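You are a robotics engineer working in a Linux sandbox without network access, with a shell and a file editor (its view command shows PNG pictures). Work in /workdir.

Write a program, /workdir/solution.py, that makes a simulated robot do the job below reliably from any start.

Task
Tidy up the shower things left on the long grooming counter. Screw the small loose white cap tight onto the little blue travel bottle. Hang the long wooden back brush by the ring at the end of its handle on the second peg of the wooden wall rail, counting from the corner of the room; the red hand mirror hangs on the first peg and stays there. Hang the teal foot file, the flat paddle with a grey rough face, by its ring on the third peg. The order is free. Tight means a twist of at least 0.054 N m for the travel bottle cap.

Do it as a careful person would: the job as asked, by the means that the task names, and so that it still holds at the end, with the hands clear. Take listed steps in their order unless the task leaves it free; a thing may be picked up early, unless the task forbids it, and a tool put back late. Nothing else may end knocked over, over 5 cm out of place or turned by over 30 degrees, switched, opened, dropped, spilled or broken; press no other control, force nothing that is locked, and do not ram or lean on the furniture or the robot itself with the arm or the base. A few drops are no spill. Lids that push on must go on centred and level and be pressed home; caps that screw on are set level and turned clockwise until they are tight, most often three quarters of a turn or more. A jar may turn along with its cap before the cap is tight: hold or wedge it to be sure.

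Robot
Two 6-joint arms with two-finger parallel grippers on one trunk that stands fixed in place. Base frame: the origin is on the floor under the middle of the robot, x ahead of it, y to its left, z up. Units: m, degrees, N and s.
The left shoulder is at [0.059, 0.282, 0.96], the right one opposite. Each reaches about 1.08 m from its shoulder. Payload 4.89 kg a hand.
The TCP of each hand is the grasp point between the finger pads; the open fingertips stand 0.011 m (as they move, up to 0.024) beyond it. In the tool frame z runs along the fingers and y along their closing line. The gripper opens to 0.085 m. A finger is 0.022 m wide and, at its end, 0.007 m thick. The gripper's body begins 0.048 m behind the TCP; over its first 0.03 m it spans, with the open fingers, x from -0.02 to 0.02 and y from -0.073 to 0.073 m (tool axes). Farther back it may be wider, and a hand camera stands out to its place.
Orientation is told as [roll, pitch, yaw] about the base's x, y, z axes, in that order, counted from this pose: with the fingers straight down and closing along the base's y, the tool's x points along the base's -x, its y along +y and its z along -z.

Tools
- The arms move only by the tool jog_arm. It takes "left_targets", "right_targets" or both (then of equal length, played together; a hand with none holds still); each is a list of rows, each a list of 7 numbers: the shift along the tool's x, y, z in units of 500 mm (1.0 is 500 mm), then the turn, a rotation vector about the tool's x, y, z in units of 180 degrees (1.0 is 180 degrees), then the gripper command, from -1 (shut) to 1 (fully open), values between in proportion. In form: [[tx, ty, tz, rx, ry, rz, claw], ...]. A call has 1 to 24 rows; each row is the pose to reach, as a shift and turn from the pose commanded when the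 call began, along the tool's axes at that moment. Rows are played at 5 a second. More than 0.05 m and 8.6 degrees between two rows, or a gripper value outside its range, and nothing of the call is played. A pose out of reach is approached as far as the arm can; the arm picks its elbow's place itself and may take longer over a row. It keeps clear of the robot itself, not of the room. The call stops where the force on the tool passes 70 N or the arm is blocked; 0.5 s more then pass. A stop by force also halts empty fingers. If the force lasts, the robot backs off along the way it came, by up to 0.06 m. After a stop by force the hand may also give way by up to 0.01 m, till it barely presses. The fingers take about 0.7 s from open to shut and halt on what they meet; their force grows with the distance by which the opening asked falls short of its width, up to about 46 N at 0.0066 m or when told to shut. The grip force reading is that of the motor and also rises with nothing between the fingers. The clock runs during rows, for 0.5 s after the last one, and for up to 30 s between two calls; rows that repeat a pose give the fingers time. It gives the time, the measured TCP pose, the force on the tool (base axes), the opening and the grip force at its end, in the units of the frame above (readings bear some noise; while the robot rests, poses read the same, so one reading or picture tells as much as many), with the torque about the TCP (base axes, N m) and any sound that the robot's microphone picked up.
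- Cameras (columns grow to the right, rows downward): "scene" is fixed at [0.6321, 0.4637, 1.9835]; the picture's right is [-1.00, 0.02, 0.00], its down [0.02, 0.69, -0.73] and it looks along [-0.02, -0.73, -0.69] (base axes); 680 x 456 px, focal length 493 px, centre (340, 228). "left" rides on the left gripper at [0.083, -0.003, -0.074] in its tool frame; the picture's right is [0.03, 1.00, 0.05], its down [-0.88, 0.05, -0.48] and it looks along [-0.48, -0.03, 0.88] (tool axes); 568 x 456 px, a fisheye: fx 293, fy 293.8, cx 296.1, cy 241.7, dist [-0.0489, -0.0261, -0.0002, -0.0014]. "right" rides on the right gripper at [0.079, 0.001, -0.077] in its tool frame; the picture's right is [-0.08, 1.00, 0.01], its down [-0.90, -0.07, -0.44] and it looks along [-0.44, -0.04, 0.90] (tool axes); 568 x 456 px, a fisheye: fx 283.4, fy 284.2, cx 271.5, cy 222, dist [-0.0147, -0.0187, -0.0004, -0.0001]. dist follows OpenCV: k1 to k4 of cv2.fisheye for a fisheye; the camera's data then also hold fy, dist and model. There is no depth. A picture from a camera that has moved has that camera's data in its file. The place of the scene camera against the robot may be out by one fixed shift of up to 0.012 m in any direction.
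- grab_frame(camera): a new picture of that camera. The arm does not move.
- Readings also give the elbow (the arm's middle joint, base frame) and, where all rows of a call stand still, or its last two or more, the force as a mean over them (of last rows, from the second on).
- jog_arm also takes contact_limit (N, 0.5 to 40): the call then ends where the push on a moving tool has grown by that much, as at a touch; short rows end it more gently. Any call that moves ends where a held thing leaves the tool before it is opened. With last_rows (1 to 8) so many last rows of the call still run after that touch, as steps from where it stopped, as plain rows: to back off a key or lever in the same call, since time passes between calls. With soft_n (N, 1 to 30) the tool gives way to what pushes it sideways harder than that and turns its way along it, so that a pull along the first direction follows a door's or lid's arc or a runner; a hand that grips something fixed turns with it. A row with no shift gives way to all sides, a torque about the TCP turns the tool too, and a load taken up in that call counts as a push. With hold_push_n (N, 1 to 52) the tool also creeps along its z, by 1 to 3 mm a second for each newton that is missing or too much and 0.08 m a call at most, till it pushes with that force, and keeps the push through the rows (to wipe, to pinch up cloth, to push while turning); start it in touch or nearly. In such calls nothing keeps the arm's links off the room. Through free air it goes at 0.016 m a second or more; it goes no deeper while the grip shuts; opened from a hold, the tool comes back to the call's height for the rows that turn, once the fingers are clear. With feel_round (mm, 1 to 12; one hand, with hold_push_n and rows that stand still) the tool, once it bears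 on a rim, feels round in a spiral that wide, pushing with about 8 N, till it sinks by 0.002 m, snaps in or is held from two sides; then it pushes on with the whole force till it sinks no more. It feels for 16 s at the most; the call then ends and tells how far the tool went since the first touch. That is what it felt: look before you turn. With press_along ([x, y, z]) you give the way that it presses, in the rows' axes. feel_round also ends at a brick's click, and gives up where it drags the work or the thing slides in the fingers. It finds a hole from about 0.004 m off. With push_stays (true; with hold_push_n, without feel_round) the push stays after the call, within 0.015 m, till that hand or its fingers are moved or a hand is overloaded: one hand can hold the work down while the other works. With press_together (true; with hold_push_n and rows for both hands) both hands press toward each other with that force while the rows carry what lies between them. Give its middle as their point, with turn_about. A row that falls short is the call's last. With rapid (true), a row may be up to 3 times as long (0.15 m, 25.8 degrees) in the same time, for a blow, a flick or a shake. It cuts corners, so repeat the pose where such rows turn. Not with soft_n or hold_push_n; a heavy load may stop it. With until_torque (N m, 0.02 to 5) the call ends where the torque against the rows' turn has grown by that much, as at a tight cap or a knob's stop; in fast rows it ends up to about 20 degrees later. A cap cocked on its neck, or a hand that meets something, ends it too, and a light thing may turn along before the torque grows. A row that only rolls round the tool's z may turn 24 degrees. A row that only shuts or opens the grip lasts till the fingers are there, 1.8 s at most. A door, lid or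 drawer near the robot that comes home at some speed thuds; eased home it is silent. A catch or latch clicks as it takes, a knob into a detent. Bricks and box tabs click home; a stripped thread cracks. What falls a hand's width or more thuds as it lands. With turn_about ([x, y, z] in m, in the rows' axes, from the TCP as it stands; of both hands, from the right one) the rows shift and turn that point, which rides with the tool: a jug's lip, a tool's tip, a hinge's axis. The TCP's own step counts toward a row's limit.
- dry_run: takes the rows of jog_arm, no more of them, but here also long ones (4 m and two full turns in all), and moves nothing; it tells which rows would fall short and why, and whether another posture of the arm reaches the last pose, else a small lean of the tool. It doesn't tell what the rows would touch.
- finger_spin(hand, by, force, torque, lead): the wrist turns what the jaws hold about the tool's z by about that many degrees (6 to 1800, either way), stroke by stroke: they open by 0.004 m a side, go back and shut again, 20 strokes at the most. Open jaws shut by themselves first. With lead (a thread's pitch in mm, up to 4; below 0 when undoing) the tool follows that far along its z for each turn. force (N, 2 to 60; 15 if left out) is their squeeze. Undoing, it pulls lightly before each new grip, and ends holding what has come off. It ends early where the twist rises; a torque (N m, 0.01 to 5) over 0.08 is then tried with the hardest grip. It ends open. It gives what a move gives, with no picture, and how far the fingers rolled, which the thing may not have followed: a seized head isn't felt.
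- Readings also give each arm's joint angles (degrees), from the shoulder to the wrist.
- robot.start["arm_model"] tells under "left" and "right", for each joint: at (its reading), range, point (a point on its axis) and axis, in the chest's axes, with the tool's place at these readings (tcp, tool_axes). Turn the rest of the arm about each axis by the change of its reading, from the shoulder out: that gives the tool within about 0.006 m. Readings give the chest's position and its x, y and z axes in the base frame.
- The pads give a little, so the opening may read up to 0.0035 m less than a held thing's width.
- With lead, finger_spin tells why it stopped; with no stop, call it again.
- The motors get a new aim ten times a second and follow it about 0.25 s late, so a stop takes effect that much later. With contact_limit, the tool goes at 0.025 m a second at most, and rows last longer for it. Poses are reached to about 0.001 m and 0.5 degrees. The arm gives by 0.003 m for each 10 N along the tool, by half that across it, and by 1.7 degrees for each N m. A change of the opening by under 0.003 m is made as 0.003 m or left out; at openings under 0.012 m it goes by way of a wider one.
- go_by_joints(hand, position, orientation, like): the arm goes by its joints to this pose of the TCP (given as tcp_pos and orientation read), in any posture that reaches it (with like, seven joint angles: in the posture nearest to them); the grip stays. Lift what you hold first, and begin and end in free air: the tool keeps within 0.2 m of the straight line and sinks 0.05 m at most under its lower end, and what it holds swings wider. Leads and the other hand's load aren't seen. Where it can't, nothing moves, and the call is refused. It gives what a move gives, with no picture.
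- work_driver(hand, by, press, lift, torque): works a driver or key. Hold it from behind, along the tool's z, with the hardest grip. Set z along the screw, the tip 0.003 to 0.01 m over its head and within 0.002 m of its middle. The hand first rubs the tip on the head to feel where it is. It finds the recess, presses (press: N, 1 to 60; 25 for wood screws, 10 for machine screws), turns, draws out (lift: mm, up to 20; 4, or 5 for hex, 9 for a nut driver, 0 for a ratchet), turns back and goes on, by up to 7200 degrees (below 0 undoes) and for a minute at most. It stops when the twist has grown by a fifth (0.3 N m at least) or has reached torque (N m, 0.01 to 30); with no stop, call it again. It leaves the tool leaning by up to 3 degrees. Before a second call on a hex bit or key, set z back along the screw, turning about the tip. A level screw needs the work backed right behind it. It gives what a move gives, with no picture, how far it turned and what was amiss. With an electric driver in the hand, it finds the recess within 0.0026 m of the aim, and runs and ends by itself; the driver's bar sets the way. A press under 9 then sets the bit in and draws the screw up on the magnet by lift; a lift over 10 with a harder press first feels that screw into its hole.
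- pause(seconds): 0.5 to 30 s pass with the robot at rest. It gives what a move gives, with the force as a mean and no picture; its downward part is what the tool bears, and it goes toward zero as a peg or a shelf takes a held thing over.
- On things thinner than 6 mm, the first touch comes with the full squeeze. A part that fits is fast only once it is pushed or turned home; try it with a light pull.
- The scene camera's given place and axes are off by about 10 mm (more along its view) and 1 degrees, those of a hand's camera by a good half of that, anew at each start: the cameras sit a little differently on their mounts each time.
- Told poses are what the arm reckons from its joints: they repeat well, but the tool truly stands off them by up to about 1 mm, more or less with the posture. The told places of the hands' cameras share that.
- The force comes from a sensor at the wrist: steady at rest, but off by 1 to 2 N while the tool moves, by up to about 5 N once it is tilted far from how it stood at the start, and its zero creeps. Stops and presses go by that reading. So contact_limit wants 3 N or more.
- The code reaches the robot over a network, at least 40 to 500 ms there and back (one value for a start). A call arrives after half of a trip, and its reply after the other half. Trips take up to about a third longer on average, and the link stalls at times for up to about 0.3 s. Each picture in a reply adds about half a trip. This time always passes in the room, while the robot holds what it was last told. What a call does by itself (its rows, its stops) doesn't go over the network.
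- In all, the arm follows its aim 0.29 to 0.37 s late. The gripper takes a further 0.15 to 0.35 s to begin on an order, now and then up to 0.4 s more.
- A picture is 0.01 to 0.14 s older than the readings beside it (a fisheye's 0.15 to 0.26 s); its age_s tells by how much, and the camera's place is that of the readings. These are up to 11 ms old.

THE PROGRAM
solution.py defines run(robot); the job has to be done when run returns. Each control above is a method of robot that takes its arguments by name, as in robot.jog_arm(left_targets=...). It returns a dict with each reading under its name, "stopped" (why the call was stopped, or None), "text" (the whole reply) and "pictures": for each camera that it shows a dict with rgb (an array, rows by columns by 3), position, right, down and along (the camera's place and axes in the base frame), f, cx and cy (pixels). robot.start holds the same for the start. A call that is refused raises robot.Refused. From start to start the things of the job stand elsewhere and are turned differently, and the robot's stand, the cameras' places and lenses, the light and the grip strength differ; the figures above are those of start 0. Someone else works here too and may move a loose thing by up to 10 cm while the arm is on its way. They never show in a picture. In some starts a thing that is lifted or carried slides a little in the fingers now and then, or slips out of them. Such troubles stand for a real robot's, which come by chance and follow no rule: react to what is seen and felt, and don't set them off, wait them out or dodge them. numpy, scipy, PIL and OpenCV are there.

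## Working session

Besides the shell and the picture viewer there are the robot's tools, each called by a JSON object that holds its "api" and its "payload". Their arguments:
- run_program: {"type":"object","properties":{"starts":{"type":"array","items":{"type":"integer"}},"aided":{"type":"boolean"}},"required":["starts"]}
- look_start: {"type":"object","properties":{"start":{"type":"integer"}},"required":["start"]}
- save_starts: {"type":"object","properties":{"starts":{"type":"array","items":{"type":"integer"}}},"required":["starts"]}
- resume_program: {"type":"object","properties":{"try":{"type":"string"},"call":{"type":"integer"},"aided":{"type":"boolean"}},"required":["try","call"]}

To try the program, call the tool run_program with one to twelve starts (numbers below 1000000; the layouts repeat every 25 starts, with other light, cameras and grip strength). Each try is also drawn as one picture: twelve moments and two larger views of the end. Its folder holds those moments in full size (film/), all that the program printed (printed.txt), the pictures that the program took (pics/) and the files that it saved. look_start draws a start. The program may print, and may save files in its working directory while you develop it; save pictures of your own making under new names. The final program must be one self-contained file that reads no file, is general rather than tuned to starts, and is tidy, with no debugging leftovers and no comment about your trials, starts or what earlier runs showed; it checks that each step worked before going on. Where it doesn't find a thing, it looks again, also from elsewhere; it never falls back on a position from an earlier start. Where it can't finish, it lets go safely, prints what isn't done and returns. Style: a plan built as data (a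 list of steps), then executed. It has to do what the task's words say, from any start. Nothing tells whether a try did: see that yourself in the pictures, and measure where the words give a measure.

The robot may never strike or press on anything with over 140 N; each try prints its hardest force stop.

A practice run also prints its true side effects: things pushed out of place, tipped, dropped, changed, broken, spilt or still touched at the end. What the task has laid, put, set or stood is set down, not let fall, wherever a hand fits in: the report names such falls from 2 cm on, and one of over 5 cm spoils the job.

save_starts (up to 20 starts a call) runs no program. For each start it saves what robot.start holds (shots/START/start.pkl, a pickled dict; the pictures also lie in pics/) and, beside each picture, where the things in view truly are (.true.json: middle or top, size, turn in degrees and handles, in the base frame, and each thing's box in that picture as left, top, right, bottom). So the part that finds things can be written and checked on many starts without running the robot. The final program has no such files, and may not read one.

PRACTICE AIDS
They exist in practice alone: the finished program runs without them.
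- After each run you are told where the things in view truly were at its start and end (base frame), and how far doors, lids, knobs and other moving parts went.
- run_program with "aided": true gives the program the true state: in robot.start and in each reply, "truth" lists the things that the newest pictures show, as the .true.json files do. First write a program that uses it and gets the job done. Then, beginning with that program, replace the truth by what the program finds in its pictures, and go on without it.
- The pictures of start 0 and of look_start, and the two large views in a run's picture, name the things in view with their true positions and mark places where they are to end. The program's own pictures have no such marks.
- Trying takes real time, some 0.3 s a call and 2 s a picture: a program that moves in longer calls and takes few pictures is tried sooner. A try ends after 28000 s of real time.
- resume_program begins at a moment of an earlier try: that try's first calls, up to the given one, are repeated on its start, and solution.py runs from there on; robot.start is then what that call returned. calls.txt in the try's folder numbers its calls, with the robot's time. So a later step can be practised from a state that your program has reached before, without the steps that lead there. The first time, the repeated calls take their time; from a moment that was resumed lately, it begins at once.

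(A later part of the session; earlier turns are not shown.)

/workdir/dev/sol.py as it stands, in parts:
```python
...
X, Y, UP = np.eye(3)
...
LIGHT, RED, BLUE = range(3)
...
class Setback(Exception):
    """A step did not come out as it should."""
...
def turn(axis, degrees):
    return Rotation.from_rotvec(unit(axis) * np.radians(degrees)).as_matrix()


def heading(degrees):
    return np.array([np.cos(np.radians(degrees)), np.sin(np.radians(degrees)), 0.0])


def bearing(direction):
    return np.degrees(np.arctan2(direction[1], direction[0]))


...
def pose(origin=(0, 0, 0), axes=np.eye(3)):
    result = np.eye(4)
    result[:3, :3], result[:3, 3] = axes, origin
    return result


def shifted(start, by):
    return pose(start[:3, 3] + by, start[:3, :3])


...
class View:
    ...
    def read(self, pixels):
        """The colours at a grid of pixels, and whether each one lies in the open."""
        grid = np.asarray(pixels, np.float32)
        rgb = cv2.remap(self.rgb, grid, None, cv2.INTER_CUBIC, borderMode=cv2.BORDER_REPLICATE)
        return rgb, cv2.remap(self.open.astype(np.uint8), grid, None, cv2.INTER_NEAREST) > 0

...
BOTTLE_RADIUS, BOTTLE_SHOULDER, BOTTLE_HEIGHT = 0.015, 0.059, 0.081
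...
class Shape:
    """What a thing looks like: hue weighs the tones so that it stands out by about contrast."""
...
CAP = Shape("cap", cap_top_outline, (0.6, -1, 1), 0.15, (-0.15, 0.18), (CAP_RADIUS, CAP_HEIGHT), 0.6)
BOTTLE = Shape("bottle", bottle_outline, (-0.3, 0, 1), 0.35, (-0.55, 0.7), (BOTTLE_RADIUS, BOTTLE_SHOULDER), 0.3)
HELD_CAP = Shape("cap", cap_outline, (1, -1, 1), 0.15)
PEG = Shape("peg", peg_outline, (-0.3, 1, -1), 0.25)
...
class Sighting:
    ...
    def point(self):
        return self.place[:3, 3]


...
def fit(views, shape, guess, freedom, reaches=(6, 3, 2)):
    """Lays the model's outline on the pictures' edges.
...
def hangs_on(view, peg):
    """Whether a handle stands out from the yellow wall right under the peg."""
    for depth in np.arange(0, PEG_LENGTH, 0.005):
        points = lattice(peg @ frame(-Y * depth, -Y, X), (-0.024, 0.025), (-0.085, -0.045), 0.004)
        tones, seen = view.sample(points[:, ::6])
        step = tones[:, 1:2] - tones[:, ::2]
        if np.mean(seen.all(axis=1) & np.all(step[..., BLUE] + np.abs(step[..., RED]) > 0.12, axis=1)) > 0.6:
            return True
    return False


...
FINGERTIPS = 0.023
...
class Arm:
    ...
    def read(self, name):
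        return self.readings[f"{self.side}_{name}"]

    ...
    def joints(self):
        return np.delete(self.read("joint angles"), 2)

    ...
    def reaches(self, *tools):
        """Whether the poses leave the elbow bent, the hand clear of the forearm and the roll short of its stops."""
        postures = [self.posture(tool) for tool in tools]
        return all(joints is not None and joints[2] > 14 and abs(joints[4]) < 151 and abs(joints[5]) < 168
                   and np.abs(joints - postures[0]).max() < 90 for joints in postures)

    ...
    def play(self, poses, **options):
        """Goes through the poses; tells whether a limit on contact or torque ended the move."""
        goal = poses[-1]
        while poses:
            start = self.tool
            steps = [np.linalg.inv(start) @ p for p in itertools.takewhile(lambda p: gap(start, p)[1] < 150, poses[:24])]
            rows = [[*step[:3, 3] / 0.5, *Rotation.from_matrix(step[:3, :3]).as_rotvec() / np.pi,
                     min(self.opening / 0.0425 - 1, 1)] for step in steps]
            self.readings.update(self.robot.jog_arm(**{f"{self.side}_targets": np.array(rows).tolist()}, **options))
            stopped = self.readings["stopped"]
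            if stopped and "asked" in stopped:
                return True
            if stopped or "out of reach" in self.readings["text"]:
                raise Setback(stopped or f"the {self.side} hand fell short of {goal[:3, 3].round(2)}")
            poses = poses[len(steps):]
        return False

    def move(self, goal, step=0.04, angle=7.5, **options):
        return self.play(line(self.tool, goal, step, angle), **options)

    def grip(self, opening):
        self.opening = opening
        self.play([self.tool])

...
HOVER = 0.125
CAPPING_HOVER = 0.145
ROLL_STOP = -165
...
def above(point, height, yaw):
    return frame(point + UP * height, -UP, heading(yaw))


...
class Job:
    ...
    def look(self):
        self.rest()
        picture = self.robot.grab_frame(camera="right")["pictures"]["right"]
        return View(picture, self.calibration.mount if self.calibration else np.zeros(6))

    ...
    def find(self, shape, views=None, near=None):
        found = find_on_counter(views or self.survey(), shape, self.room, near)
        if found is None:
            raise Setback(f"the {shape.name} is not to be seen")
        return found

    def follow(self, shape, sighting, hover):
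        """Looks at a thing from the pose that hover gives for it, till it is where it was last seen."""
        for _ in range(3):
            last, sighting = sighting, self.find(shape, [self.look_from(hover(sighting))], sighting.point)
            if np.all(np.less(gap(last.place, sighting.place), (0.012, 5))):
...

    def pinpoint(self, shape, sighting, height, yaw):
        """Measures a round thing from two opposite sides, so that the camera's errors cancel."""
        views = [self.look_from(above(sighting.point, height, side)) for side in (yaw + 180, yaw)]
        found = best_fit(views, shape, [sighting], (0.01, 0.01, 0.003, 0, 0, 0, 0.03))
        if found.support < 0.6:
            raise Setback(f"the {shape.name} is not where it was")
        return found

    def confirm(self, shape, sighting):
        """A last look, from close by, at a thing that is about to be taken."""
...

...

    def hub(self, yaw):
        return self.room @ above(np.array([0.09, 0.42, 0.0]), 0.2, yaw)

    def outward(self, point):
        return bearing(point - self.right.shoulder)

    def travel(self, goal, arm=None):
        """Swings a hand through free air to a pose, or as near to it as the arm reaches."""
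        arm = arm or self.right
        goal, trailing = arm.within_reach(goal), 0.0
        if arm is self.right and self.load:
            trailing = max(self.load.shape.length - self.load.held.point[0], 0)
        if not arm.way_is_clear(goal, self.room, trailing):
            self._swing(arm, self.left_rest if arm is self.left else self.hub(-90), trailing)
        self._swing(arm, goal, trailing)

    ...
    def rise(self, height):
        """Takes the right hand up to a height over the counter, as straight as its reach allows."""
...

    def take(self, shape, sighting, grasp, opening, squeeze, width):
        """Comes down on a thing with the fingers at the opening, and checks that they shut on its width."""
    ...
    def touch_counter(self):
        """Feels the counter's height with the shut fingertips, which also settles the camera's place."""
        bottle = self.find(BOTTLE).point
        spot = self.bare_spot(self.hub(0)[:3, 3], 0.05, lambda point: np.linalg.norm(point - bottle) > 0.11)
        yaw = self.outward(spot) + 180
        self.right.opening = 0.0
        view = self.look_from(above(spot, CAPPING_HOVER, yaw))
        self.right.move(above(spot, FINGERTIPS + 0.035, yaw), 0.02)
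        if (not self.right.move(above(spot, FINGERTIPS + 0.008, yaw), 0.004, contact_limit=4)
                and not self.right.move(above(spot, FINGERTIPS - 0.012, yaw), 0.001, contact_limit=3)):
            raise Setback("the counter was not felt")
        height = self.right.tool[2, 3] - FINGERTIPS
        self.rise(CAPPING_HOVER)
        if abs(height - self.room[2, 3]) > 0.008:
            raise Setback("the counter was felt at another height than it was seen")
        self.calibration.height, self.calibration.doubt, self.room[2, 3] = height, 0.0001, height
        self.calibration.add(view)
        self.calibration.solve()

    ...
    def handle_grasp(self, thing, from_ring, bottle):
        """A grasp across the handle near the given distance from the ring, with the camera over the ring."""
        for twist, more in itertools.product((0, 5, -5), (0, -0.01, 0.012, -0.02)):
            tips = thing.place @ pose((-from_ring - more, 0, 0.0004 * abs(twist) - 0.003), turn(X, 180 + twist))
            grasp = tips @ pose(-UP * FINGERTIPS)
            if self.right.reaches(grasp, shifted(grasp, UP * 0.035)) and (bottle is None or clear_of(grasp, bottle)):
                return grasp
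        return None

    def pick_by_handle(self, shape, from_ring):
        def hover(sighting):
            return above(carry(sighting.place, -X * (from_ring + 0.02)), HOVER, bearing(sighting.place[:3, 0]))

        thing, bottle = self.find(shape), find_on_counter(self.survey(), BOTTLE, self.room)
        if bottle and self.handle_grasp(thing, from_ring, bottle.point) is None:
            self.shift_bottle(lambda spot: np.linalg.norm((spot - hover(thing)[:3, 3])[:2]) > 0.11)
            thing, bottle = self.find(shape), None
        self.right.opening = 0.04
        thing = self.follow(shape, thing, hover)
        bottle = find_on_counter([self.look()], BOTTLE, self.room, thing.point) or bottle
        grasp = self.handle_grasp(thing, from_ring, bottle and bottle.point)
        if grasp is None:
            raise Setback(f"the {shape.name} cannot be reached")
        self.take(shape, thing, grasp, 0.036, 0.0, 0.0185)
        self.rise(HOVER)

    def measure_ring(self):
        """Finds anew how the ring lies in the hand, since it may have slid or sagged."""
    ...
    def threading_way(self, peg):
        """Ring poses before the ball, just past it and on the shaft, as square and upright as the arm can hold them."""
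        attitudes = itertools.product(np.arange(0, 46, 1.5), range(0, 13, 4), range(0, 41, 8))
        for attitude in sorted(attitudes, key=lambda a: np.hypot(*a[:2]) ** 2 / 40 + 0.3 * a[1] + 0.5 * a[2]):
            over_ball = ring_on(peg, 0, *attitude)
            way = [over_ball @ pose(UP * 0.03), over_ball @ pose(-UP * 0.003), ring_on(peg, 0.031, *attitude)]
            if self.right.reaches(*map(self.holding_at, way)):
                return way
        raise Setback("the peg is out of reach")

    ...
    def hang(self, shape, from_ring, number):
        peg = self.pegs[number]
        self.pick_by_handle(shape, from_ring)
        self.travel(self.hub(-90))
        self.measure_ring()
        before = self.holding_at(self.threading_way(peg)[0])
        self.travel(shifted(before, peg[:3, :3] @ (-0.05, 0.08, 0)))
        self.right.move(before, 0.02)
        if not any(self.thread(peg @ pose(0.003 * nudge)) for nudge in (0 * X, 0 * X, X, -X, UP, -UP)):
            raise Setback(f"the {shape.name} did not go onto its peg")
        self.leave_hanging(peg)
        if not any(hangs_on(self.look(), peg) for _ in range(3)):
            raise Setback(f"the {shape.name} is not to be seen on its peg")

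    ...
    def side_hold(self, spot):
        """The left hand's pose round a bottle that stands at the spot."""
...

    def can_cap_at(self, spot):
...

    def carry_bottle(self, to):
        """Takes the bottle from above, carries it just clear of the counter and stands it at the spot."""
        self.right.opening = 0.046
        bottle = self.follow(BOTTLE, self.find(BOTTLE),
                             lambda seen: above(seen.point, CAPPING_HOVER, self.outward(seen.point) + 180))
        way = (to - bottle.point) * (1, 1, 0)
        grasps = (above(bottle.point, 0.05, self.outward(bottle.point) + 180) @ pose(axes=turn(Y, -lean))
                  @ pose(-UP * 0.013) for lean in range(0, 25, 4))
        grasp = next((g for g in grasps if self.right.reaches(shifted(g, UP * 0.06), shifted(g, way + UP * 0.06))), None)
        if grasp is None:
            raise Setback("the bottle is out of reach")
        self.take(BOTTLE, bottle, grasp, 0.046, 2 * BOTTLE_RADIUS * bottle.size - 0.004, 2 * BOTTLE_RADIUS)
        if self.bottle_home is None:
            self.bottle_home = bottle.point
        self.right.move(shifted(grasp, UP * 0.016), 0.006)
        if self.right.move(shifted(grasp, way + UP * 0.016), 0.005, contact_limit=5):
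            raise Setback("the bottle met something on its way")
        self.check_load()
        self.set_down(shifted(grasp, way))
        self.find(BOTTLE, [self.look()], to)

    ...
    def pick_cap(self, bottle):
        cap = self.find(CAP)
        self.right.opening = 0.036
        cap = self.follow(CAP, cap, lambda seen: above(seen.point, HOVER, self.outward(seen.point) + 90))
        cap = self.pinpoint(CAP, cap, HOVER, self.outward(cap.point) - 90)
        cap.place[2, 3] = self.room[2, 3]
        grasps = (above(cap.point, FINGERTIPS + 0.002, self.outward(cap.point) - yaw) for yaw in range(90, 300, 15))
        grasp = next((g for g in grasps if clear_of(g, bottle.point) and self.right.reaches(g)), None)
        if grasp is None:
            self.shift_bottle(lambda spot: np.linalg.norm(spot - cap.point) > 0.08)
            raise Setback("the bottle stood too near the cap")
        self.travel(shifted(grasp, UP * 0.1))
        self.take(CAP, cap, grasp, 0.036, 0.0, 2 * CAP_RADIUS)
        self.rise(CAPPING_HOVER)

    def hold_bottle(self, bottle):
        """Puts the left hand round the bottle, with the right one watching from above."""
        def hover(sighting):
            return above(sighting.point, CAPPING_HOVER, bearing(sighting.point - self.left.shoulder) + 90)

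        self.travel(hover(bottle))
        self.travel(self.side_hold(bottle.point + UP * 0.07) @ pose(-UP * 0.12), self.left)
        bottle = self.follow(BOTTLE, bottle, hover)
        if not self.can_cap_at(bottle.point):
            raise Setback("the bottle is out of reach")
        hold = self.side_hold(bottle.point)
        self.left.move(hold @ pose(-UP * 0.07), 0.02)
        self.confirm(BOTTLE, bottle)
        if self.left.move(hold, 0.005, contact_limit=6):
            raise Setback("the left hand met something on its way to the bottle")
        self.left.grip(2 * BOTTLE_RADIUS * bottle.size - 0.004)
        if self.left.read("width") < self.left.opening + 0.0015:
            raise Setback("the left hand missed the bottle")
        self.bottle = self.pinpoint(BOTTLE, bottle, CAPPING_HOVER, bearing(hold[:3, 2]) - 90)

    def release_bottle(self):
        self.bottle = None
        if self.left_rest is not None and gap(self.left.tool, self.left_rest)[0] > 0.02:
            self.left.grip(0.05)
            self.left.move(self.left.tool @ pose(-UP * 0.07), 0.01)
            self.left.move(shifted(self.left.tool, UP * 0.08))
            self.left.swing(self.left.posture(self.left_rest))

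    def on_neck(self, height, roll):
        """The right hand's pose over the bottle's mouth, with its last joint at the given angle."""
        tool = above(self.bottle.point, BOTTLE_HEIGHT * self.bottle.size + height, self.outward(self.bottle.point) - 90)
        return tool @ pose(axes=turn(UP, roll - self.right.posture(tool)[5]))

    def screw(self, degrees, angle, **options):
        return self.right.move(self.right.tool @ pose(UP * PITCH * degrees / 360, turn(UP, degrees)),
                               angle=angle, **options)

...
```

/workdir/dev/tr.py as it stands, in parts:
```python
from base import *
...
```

View /workdir/pics/z.png

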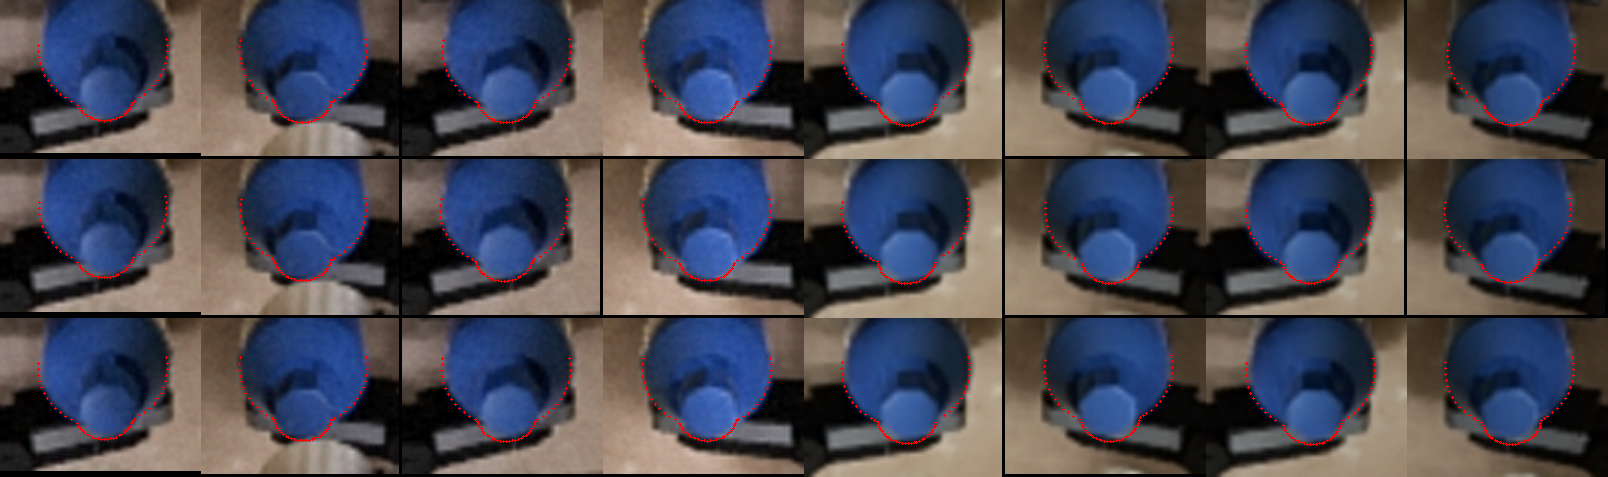

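```bash
cd /workdir/dev; python3 - <<'E'
s=open('p4_shapes.py').read()
s=s.replace('HELD_CAP = Shape("cap", cap_outline, (1, -1, 1), 0.15)','HELD_BOTTLE = Shape("bottle", bottle_outline, (0.1, -0.3, 0.8), 0.15)')
s=s.replace("np.abs(step[..., RED]) > 0.12","np.abs(step[..., RED]) > 0.055")
open('p4_shapes.py','w').write(s)
s=open('p5_arm.py').read()
s=s.replace('''if stopped and "asked" in stopped:''','''if stopped and ("asked" in stopped or "feel_round" in options):''')
s=s.replace("abs(joints[5]) < 168","abs(joints[5]) < 171")
open('p5_arm.py','w').write(s)
s=open('p6_job.py').read()
s=s.replace("range(0, 13, 4), range(0, 41, 8))","(8, 12, 16, 20), (0, -6, 8, 16))").replace("0.5 * a[2]","0.5 * abs(a[2])")
s=s.replace('''    def hub(self, yaw):
        return self.room @ above(np.array([0.09, 0.42, 0.0]), 0.2, yaw)
''','''    def hub(self, yaw, height=0.2):
        """A pose over the clear middle of the counter's front; a long load is centred there."""
        middle = self.load.shape.length / 2 - self.load.held.point[0] if self.load else 0
        return self.room @ above(np.array([0.12, 0.45, 0.0]) + heading(yaw) * middle, height, yaw)
''')
s=s.replace('''        self.take(shape, thing, grasp, 0.036, 0.0, 0.0185)
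        self.rise(HOVER)''','''        self.take(shape, thing, grasp, 0.036, 0.0, 0.0185)
        self.rise(CARRY)''').replace("CAPPING_HOVER","CARRY")
s=s.replace('''        self.travel(self.hub(-90))
        self.measure_ring()
''','''        self.travel(self.hub(180, 0.16))
        self.travel(self.hub(-90))
        self.measure_ring()
''')
a=s.index("    def hold_bottle"); b=s.index("    def release_bottle")
s=s[:a]+'''    def hold_bottle(self, bottle):
        """Puts the left hand round the bottle, with the right one watching from above."""
        bottle = self.follow(BOTTLE, bottle, lambda seen: self.over(seen.point, CARRY, -130) @ pose(-X * 0.01))
        if not self.can_cap_at(bottle.point):
            raise Setback("the bottle is out of reach")
        hold = self.side_hold(bottle.point)
        self.travel(shifted(hold, UP * 0.05) @ pose(-UP * 0.1), self.left)
        self.left.move(hold @ pose(-UP * 0.06), 0.02)
        self.confirm(BOTTLE, bottle)
        if self.left.move(hold, 0.005, contact_limit=6):
            raise Setback("the left hand met something on its way to the bottle")
        self.left.grip(2 * BOTTLE_RADIUS * bottle.size - 0.004)
        view = self.look()
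        view.open[:] = True
        held = fit([view], HELD_BOTTLE, bottle, (0.003, 0.003, 0, 0, 0, 0, 0))
        if self.left.read("width") < self.left.opening + 0.0015 or held.support < 0.4:
            raise Setback("the left hand missed the bottle")
        self.bottle = held

'''+s[b:]
a=s.index("    def on_neck"); b=s.index("    def screw")
s=s[:a]+'''    def on_neck(self, height, roll):
        return self.over(self.bottle.point, BOTTLE_HEIGHT * self.bottle.size + height, roll)

'''+s[b:]
s=s.replace('''    def travel(self''','''    def over(self, point, height, roll):
        """The right hand's pose, fingers down over a point, with its last joint at the given angle."""
        swing = np.degrees(np.arcsin(self.right.chain.offset / np.linalg.norm((point - self.right.shoulder)[:2])))
        return above(point, height, bearing(point - self.right.shoulder) - swing - roll + 180)

    def travel(self''')
s=s.replace('''    def outward(self, point):
        return bearing(point - self.right.shoulder)

''','')
s=s.replace('''        yaw = self.outward(spot) + 180
''','').replace("above(spot, CARRY, yaw)","self.over(spot, CARRY, 0)")
import re
s=re.sub(r"above\(spot, (FINGERTIPS . 0\.\d+), yaw\)",r"self.over(spot, \1, 0)",s)
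s=s.replace('''self.right.reaches(
            above(spot, HOVER, self.outward(spot) - 90))''','''self.right.reaches(self.over(spot, HOVER, 0))''')
s=s.replace('''self.find(BOTTLE),
                             lambda seen: above(seen.point, CARRY, self.outward(seen.point) + 180))''','''self.find(BOTTLE), lambda seen: self.over(seen.point, CARRY, 0))''')
s=s.replace('''above(bottle.point, 0.05, self.outward(bottle.point) + 180) @ pose(axes=turn(Y, -lean))
                  @ pose(-UP * 0.013) for''','''self.over(bottle.point, 0.05, 0) @ pose(axes=turn(Y, -lean)) @ pose(-UP * 0.013)
                  for''')
s=s.replace("above(seen.point, HOVER, self.outward(seen.point) + 90)","self.over(seen.point, HOVER, 60)")
s=s.replace("self.pinpoint(CAP, cap, HOVER, self.outward(cap.point) - 90)","self.pinpoint(CAP, cap)")
s=s.replace("above(cap.point, FINGERTIPS + 0.002, self.outward(cap.point) - yaw) for yaw in range(90, 300, 15))","self.over(cap.point, FINGERTIPS + 0.002, roll) for roll in range(-120, 90, 15))")
s=s.replace("def pinpoint(self, shape, sighting, height, yaw)","def pinpoint(self, shape, sighting)").replace("above(sighting.point, height, side)) for side in (yaw + 180, yaw)]","self.over(sighting.point, HOVER, roll)) for roll in (60, -120)]")
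open('p6_job.py','w').write(s)
E
grep -n outward p6_job.py; ./mk.sh; python3 fake.py; cat sol.py wrap.py > ../solution.py
```

```text
Traceback (most recent call last):
  File "/workdir/dev/fake.py", line 82, in <module>
    for k in map(int,sys.argv[1:]) if sys.argv[1:] else range(14): trial(k)
                                                                   ~~~~~^^^
  File "/workdir/dev/fake.py", line 78, in trial
    M.run(F)
    ~~~~~^^^
  File "/workdir/dev/sol.py", line 1256, in run
    if attempt(job, step.name, step.action, *step.arguments):
       ~~~~~~~^^^^^^^^^^^^^^^^^^^^^^^^^^^^^^^^^^^^^^^^^^^^^^
  File "/workdir/dev/sol.py", line 1245, in attempt
    action(job, *arguments)
    ~~~~~~^^^^^^^^^^^^^^^^^
  File "/workdir/dev/sol.py", line 1177, in put_cap_on
    self.hold_bottle(bottle)
    ~~~~~~~~~~~~~~~~^^^^^^^^
  File "/workdir/dev/sol.py", line 1136, in hold_bottle
    view.open[:] = True
    ^^^^^^^^^
AttributeError: 'NoneType' object has no attribute 'open'
```

```bash
cd /workdir/dev && ls && cat mk.sh && cat fake.py && cat wrap.py
```

```text
base.py
cal.pkl
calib0.py
dd.py
e1.py
e10.py
e11.py
e12.py
e13.py
e14.py
e2.py
e3.py
e4.py
e5.py
e6.py
e7.py
e8.py
e9.py
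explib.py
fake.py
mk.sh
mont.py
p0_head.py
p1_geometry.py
p2_view.py
p3_room.py
p4_shapes.py
p5_arm.py
p6_job.py
p7_plan.py
show.py
sol.py
t1.py
t10.py
t11.py
t12.py
t13.py
t14.py
t15.py
t16.py
t17.py
t18.py
t2.py
t3.py
t4.py
t5.py
t6.py
t7.py
t8.py
t9.py
tr.py
wrap.py
x7.npy
#!/bin/bash
# builds /workdir/dev/sol.py from the parts
cd /workdir/dev; python3 - <<'P'
import glob
open('sol.py','w').write('\n\n\n'.join(open(f).read().strip('\n') for f in sorted(glob.glob('p[0-9]_*.py')))+'\n')
P
# kinematic test of sol.py with a fake robot and true sightings
import sys,pickle,numpy as np, sol as M
from sol import *
import tr
np.set_printoptions(precision=3,suppress=True,linewidth=200)
class Fake:
    class Refused(Exception): pass
    def __init__(s,k,mod=None):
        s.start=pickle.load(open(f'/workdir/shots/{k}/start.pkl','rb')); T=tr.truth(k); s.room=tr.room_of(T); s.st=dict(s.start); s.st['text']=''
        z0=s.room[2,3]; s.at={}
        for sh,key in ((BRUSH,'back brush'),(FILE,'foot file'),(BOTTLE,'shampoo bottle')):
            t=tr.get(T,key); c=np.array(t['centre']); c[2]=z0; u=-heading(t['yaw'])
            s.at[sh.name]=frame(c+u*(t['size'][0]/2-0.018)+UP*0.0045,UP,u) if sh.length else pose(c)
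        s.at['cap']=pose(carry(s.room,(0.085,0.565,0))); s.ch={d:Chain(s.start,d) for d in ('left','right')}; s.worst={}; s.held=None; s.q5=0; s.apart=9; s.calls=0
        if mod: mod(s)
    def tool(s,d): return pose(s.st[d+'_tcp_pos'],Rotation.from_euler('xyz',s.st[d+'_orientation'],degrees=True).as_matrix()@FINGERS_DOWN)
    def put(s,d,T,q):
        s.st[d+'_tcp_pos']=T[:3,3]; s.st[d+'_orientation']=Rotation.from_matrix(T[:3,:3]@FINGERS_DOWN.T).as_euler('xyz',degrees=True); s.st[d+'_joint angles']=np.insert(q,2,0)
    def pts(s,d):
        b=s.ch[d].bones(np.delete(s.st[d+'_joint angles'],2)); P=[b[0]+0.138*b[4],b[1]+0.138*b[4],b[1],b[2],b[2]+0.134*b[4],b[3],b[3]+0.12*b[5]]
        return np.vstack([np.linspace(p,q,5) for p,q in zip(P,P[1:])])
    def jog_arm(s,**kw):
        s.st['stopped']=None; s.calls+=1
        for d in ('left','right'):
            if d+'_targets' not in kw: continue
            rows=kw[d+'_targets']; T0=last=s.tool(d); assert 1<=len(rows)<=24
            if kw.get('contact_limit')==3 or kw.get('contact_limit')==4 and rows[-1][2]<0 or 'until_torque' in kw:
                rows=rows[:max(1,int(len(rows)*0.4))]; s.st['stopped']='asked'
            for r in rows:
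                T=T0@pose(np.array(r[:3])*0.5,Rotation.from_rotvec(np.array(r[3:6])*np.pi).as_matrix()); q0=np.delete(s.st[d+'_joint angles'],2); q=s.ch[d].inverse(T,np.sign(q0[4]))
                g=gap(last,T); assert g[0]<0.048 and g[1]<8.3 and -1<=r[6]<=1,(g,r); last=T
                assert q is not None and np.abs(q-q0).max()<35,(q,q0)
                s.put(d,T,q); s.q5=max(s.q5,abs(q[4])); s.apart=min(s.apart,np.linalg.norm(s.pts('left')[:,None]-s.pts('right'),axis=2).min())
                c=getattr(s.job,d).clearances(q,s.room,0)[:6]
                for i,n in enumerate(KEEP_OUT): s.worst[n[:4]]=round(float(min(s.worst.get(n[:4],9),c[:,i].min())),3)
            w=(rows[-1][6]+1)*0.0425
            if d=='right' and s.held: s.at[s.held[0]]=T@s.held[1]
            if d=='right': s.held=None
            for n,W in (('back brush',0.02),('foot file',0.017),('cap',0.0207),('bottle',0.03)):
                p=carry(np.linalg.inv(s.at[n]),T[:3,3])
                if w<W and ((abs(p[1])<0.01 and -0.11<p[0]<0 and abs(p[2])<0.03) if n[1] in 'ao' and ' ' in n else np.hypot(*p[:2])<0.015 and p[2]<(0.075 if n=='bottle' else 0.035)):
                    w=W
                    if d=='right': s.held=n,np.linalg.inv(T)@s.at[n]
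            if not s.held: s.at['bottle']=pose([*s.at['bottle'][:2,3],s.room[2,3]])
            s.st[d+'_width']=w; s.st['t']+=0.2*len(rows)+0.9; s.st['right_moment']=[0,0,0.2 if len(rows)==1 and rows[0][5]>0.003 else 0]
        return dict(s.st)
    def go_by_joints(s,hand,position,orientation,like):
        q=np.delete(like,2); s.put(hand,s.ch[hand].forward(q),q); return dict(s.st)
    def pause(s,seconds): s.st['t']+=seconds+0.9; return dict(s.st)
    def grab_frame(s,camera): s.st['t']+=0.6; return s.start
def trial(k,mod=None,verbose=True):
    F=Fake(k,mod); out=[]
    M.View=lambda *a:None; M.counter_height=lambda *a:0; M.find_room=lambda *a:F.room.copy()
    class Cal:
        def __init__(s,r): s.mount=np.zeros(6); s.height=r[2,3]
        add=solve=lambda *a:None
    M.Calibration=Cal
    M.find_on_counter=lambda v,sh,room,near=None:Sighting(F.at[sh.name].copy(),1,1)
    M.fit=M.best_fit=lambda v,sh,*a:Sighting(F.at[sh.name].copy(),1,1)
    M.find_rail=lambda *a:np.array([0.275,0.015,0.481]); M.hangs_on=lambda *a:True
    M.find_pegs=lambda *a:{2:F.room@pose((0.33,0.0825,0.481)),3:F.room@pose((0.2205,0.0825,0.481))}
    def bare(v,room):
        P=lattice(room,(0,0.42),(0.1,0.9),0.004); L=carry(np.linalg.inv(room),P); d=np.minimum(L[...,0],0.26-L[...,0])
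        for n,T in F.at.items():
            for x in np.arange(0,{'back brush':0.3,'foot file':0.17}.get(n,0)+0.001,0.02): d=np.minimum(d,np.linalg.norm(P-carry(T,-X*x),axis=2)-0.02)
        return P,d
    M.bare_spots=bare
    class J(Job):
        def __init__(s,r): super().__init__(r); F.job=s
        def threading_way(s,peg):
            w=super().threading_way(peg); s.att=ATT[-1]; return w
        def leave_hanging(s,peg):
            T=s.right.tool; super().leave_hanging(peg); out.append(f'{len(out)}{s.att} turn {gap(T,s.right.tool)[1]:.0f}')
        def carry_bottle(s,to): out.append('carry %.3f'%np.linalg.norm(to-F.at['bottle'][:3,3])); super().carry_bottle(to)
    ATT=[]
    M.ring_on=lambda peg,d,*a:(ATT.append(tuple(map(float,a))),ring_on(peg,d,*a))[1]
    M.Job=J; M.print=lambda *a:out.append(' '.join(a))
    M.run(F)
    if verbose: print(k,'t %.0f'%F.st['t'],F.calls,'q5 %.0f apart %.2f'%(F.q5,F.apart),list(F.worst.values()),list(dict.fromkeys(out)))
    return F,out
if __name__=='__main__':
    for k in map(int,sys.argv[1:]) if sys.argv[1:] else range(14): trial(k)


# ---------------- development logging ----------------
import pickle, sys, time, traceback
_run = run


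class _Proxy:
    def __init__(s, robot):
        s.r, s.start, s.Refused, s.n, s.log, s.job, s.last = robot, robot.start, robot.Refused, 0, open("log.txt", "w"), None, {}

    def w(s, *a):
        print(*a, file=s.log, flush=True)

    def local(s, p):
        return np.round(np.array(p) * 1000, 1).tolist()

    def __getattr__(s, name):
        def call(**kw):
            r = getattr(s.r, name)(**kw)
            s.n += 1
            who = [f.name for f in traceback.extract_stack()[:-1]]
            who = [n for n in who[who.index("attempt") + 1 if "attempt" in who else 0:] if n not in ("play", "move", "swing", "_swing", "<genexpr>", "traced_call", "rest", "look_from", "look")]
            who = ">".join(who[-3:])
            if name == "grab_frame":
                pic = dict(r["pictures"][kw["camera"]]); pic["rgb"] = cv2.imencode(".png", np.ascontiguousarray(pic["rgb"]))[1]
                j = s.job
                pickle.dump(dict(pic=pic, tool=j.right.tool, truth=r.get("truth"), room=j.room, mount=j.calibration.mount if j.calibration else None, who=who, pegs=j.pegs, held=j.load and j.load.held.place), open(f"p{s.n:03d}.pkl", "wb"))
                s.w(s.n, "PIC", who)
            elif name != "pause" or "twist" in who:
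                d = "left" if "left_targets" in kw or kw.get("hand") == "left" else "right"
                text = " | ".join(l for l in r["text"].split("\n") if not l.startswith(("left_", "right_", "chest", "t:", "right joints", "left joints")))
                s.w(s.n, r["t"], who, d[0], {k: v for k, v in kw.items() if np.isscalar(v)} or "", s.local(r[d + "_tcp_pos"]), "q6", r[d + "_joint angles"][6], "F", r[d + "_contact_force"], "Mz", r[d + "_moment"][2], "w", r[d + "_width"], r[d + "_finger_force"], text.replace("; the commanded pose is now the measured one", "")[:200])
            for t in r.get("truth") or []:
                if any(k in t["name"] for k in ("back brush", "foot file", "travel")):
                    now = (t["centre"], t.get("yaw"), t.get("tilt"))
                    if s.last.get(t["name"]) != now:
                        s.last[t["name"]] = now
                        tool = pose(r["right_tcp_pos"], Rotation.from_euler("xyz", r["right_orientation"], degrees=True).as_matrix() @ FINGERS_DOWN) if "t" in r else s.job.right.tool
                        s.w("      TRUE", t["name"][-9:], s.local(now[0]), now[1:], "in hand", s.local(carry(np.linalg.inv(tool), now[0])))
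            r.pop("truth", None)
            return r
        return call


def run(robot):
    global print
    P = _Proxy(robot)
    init = Job.__init__
    def hooked(self, robot):
        P.job = self
        init(self, robot)
    Job.__init__ = hooked
    def trace(name, only=None):
        f = globals()[name]
        def traced_call(*a, **k):
            t = time.process_time(); r = f(*a, **k)
            if only is None or sys._getframe(1).f_code.co_name in only:
                if isinstance(r, Sighting):
                    P.w("   =", name, a[1].name, P.local(r.point), "yaw %.1f size %.3f support %.2f" % (bearing(r.place[:3, 0]), r.size, r.support), "in hand", P.local(carry(np.linalg.inv(P.job.right.tool), r.point)), "%.1fs" % (time.process_time() - t))
                else:
                    P.w("   =", name, {k: P.local(v[:3, 3]) for k, v in r.items()} if isinstance(r, dict) else np.round(r, 4).tolist() if isinstance(r, np.ndarray) else r)
            return r
        globals()[name] = traced_call
    for name in ("find_on_counter", "best_fit", "find_pegs", "find_rail", "hangs_on", "counter_height"):
        trace(name)
    trace("fit", ("confirm",))
    real = print
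    def both(*a, **k):
        real(*a, **k)
        if "file" not in k: real("!!!!", *a, file=P.log, flush=True)
    print = both
    _run(P)
```

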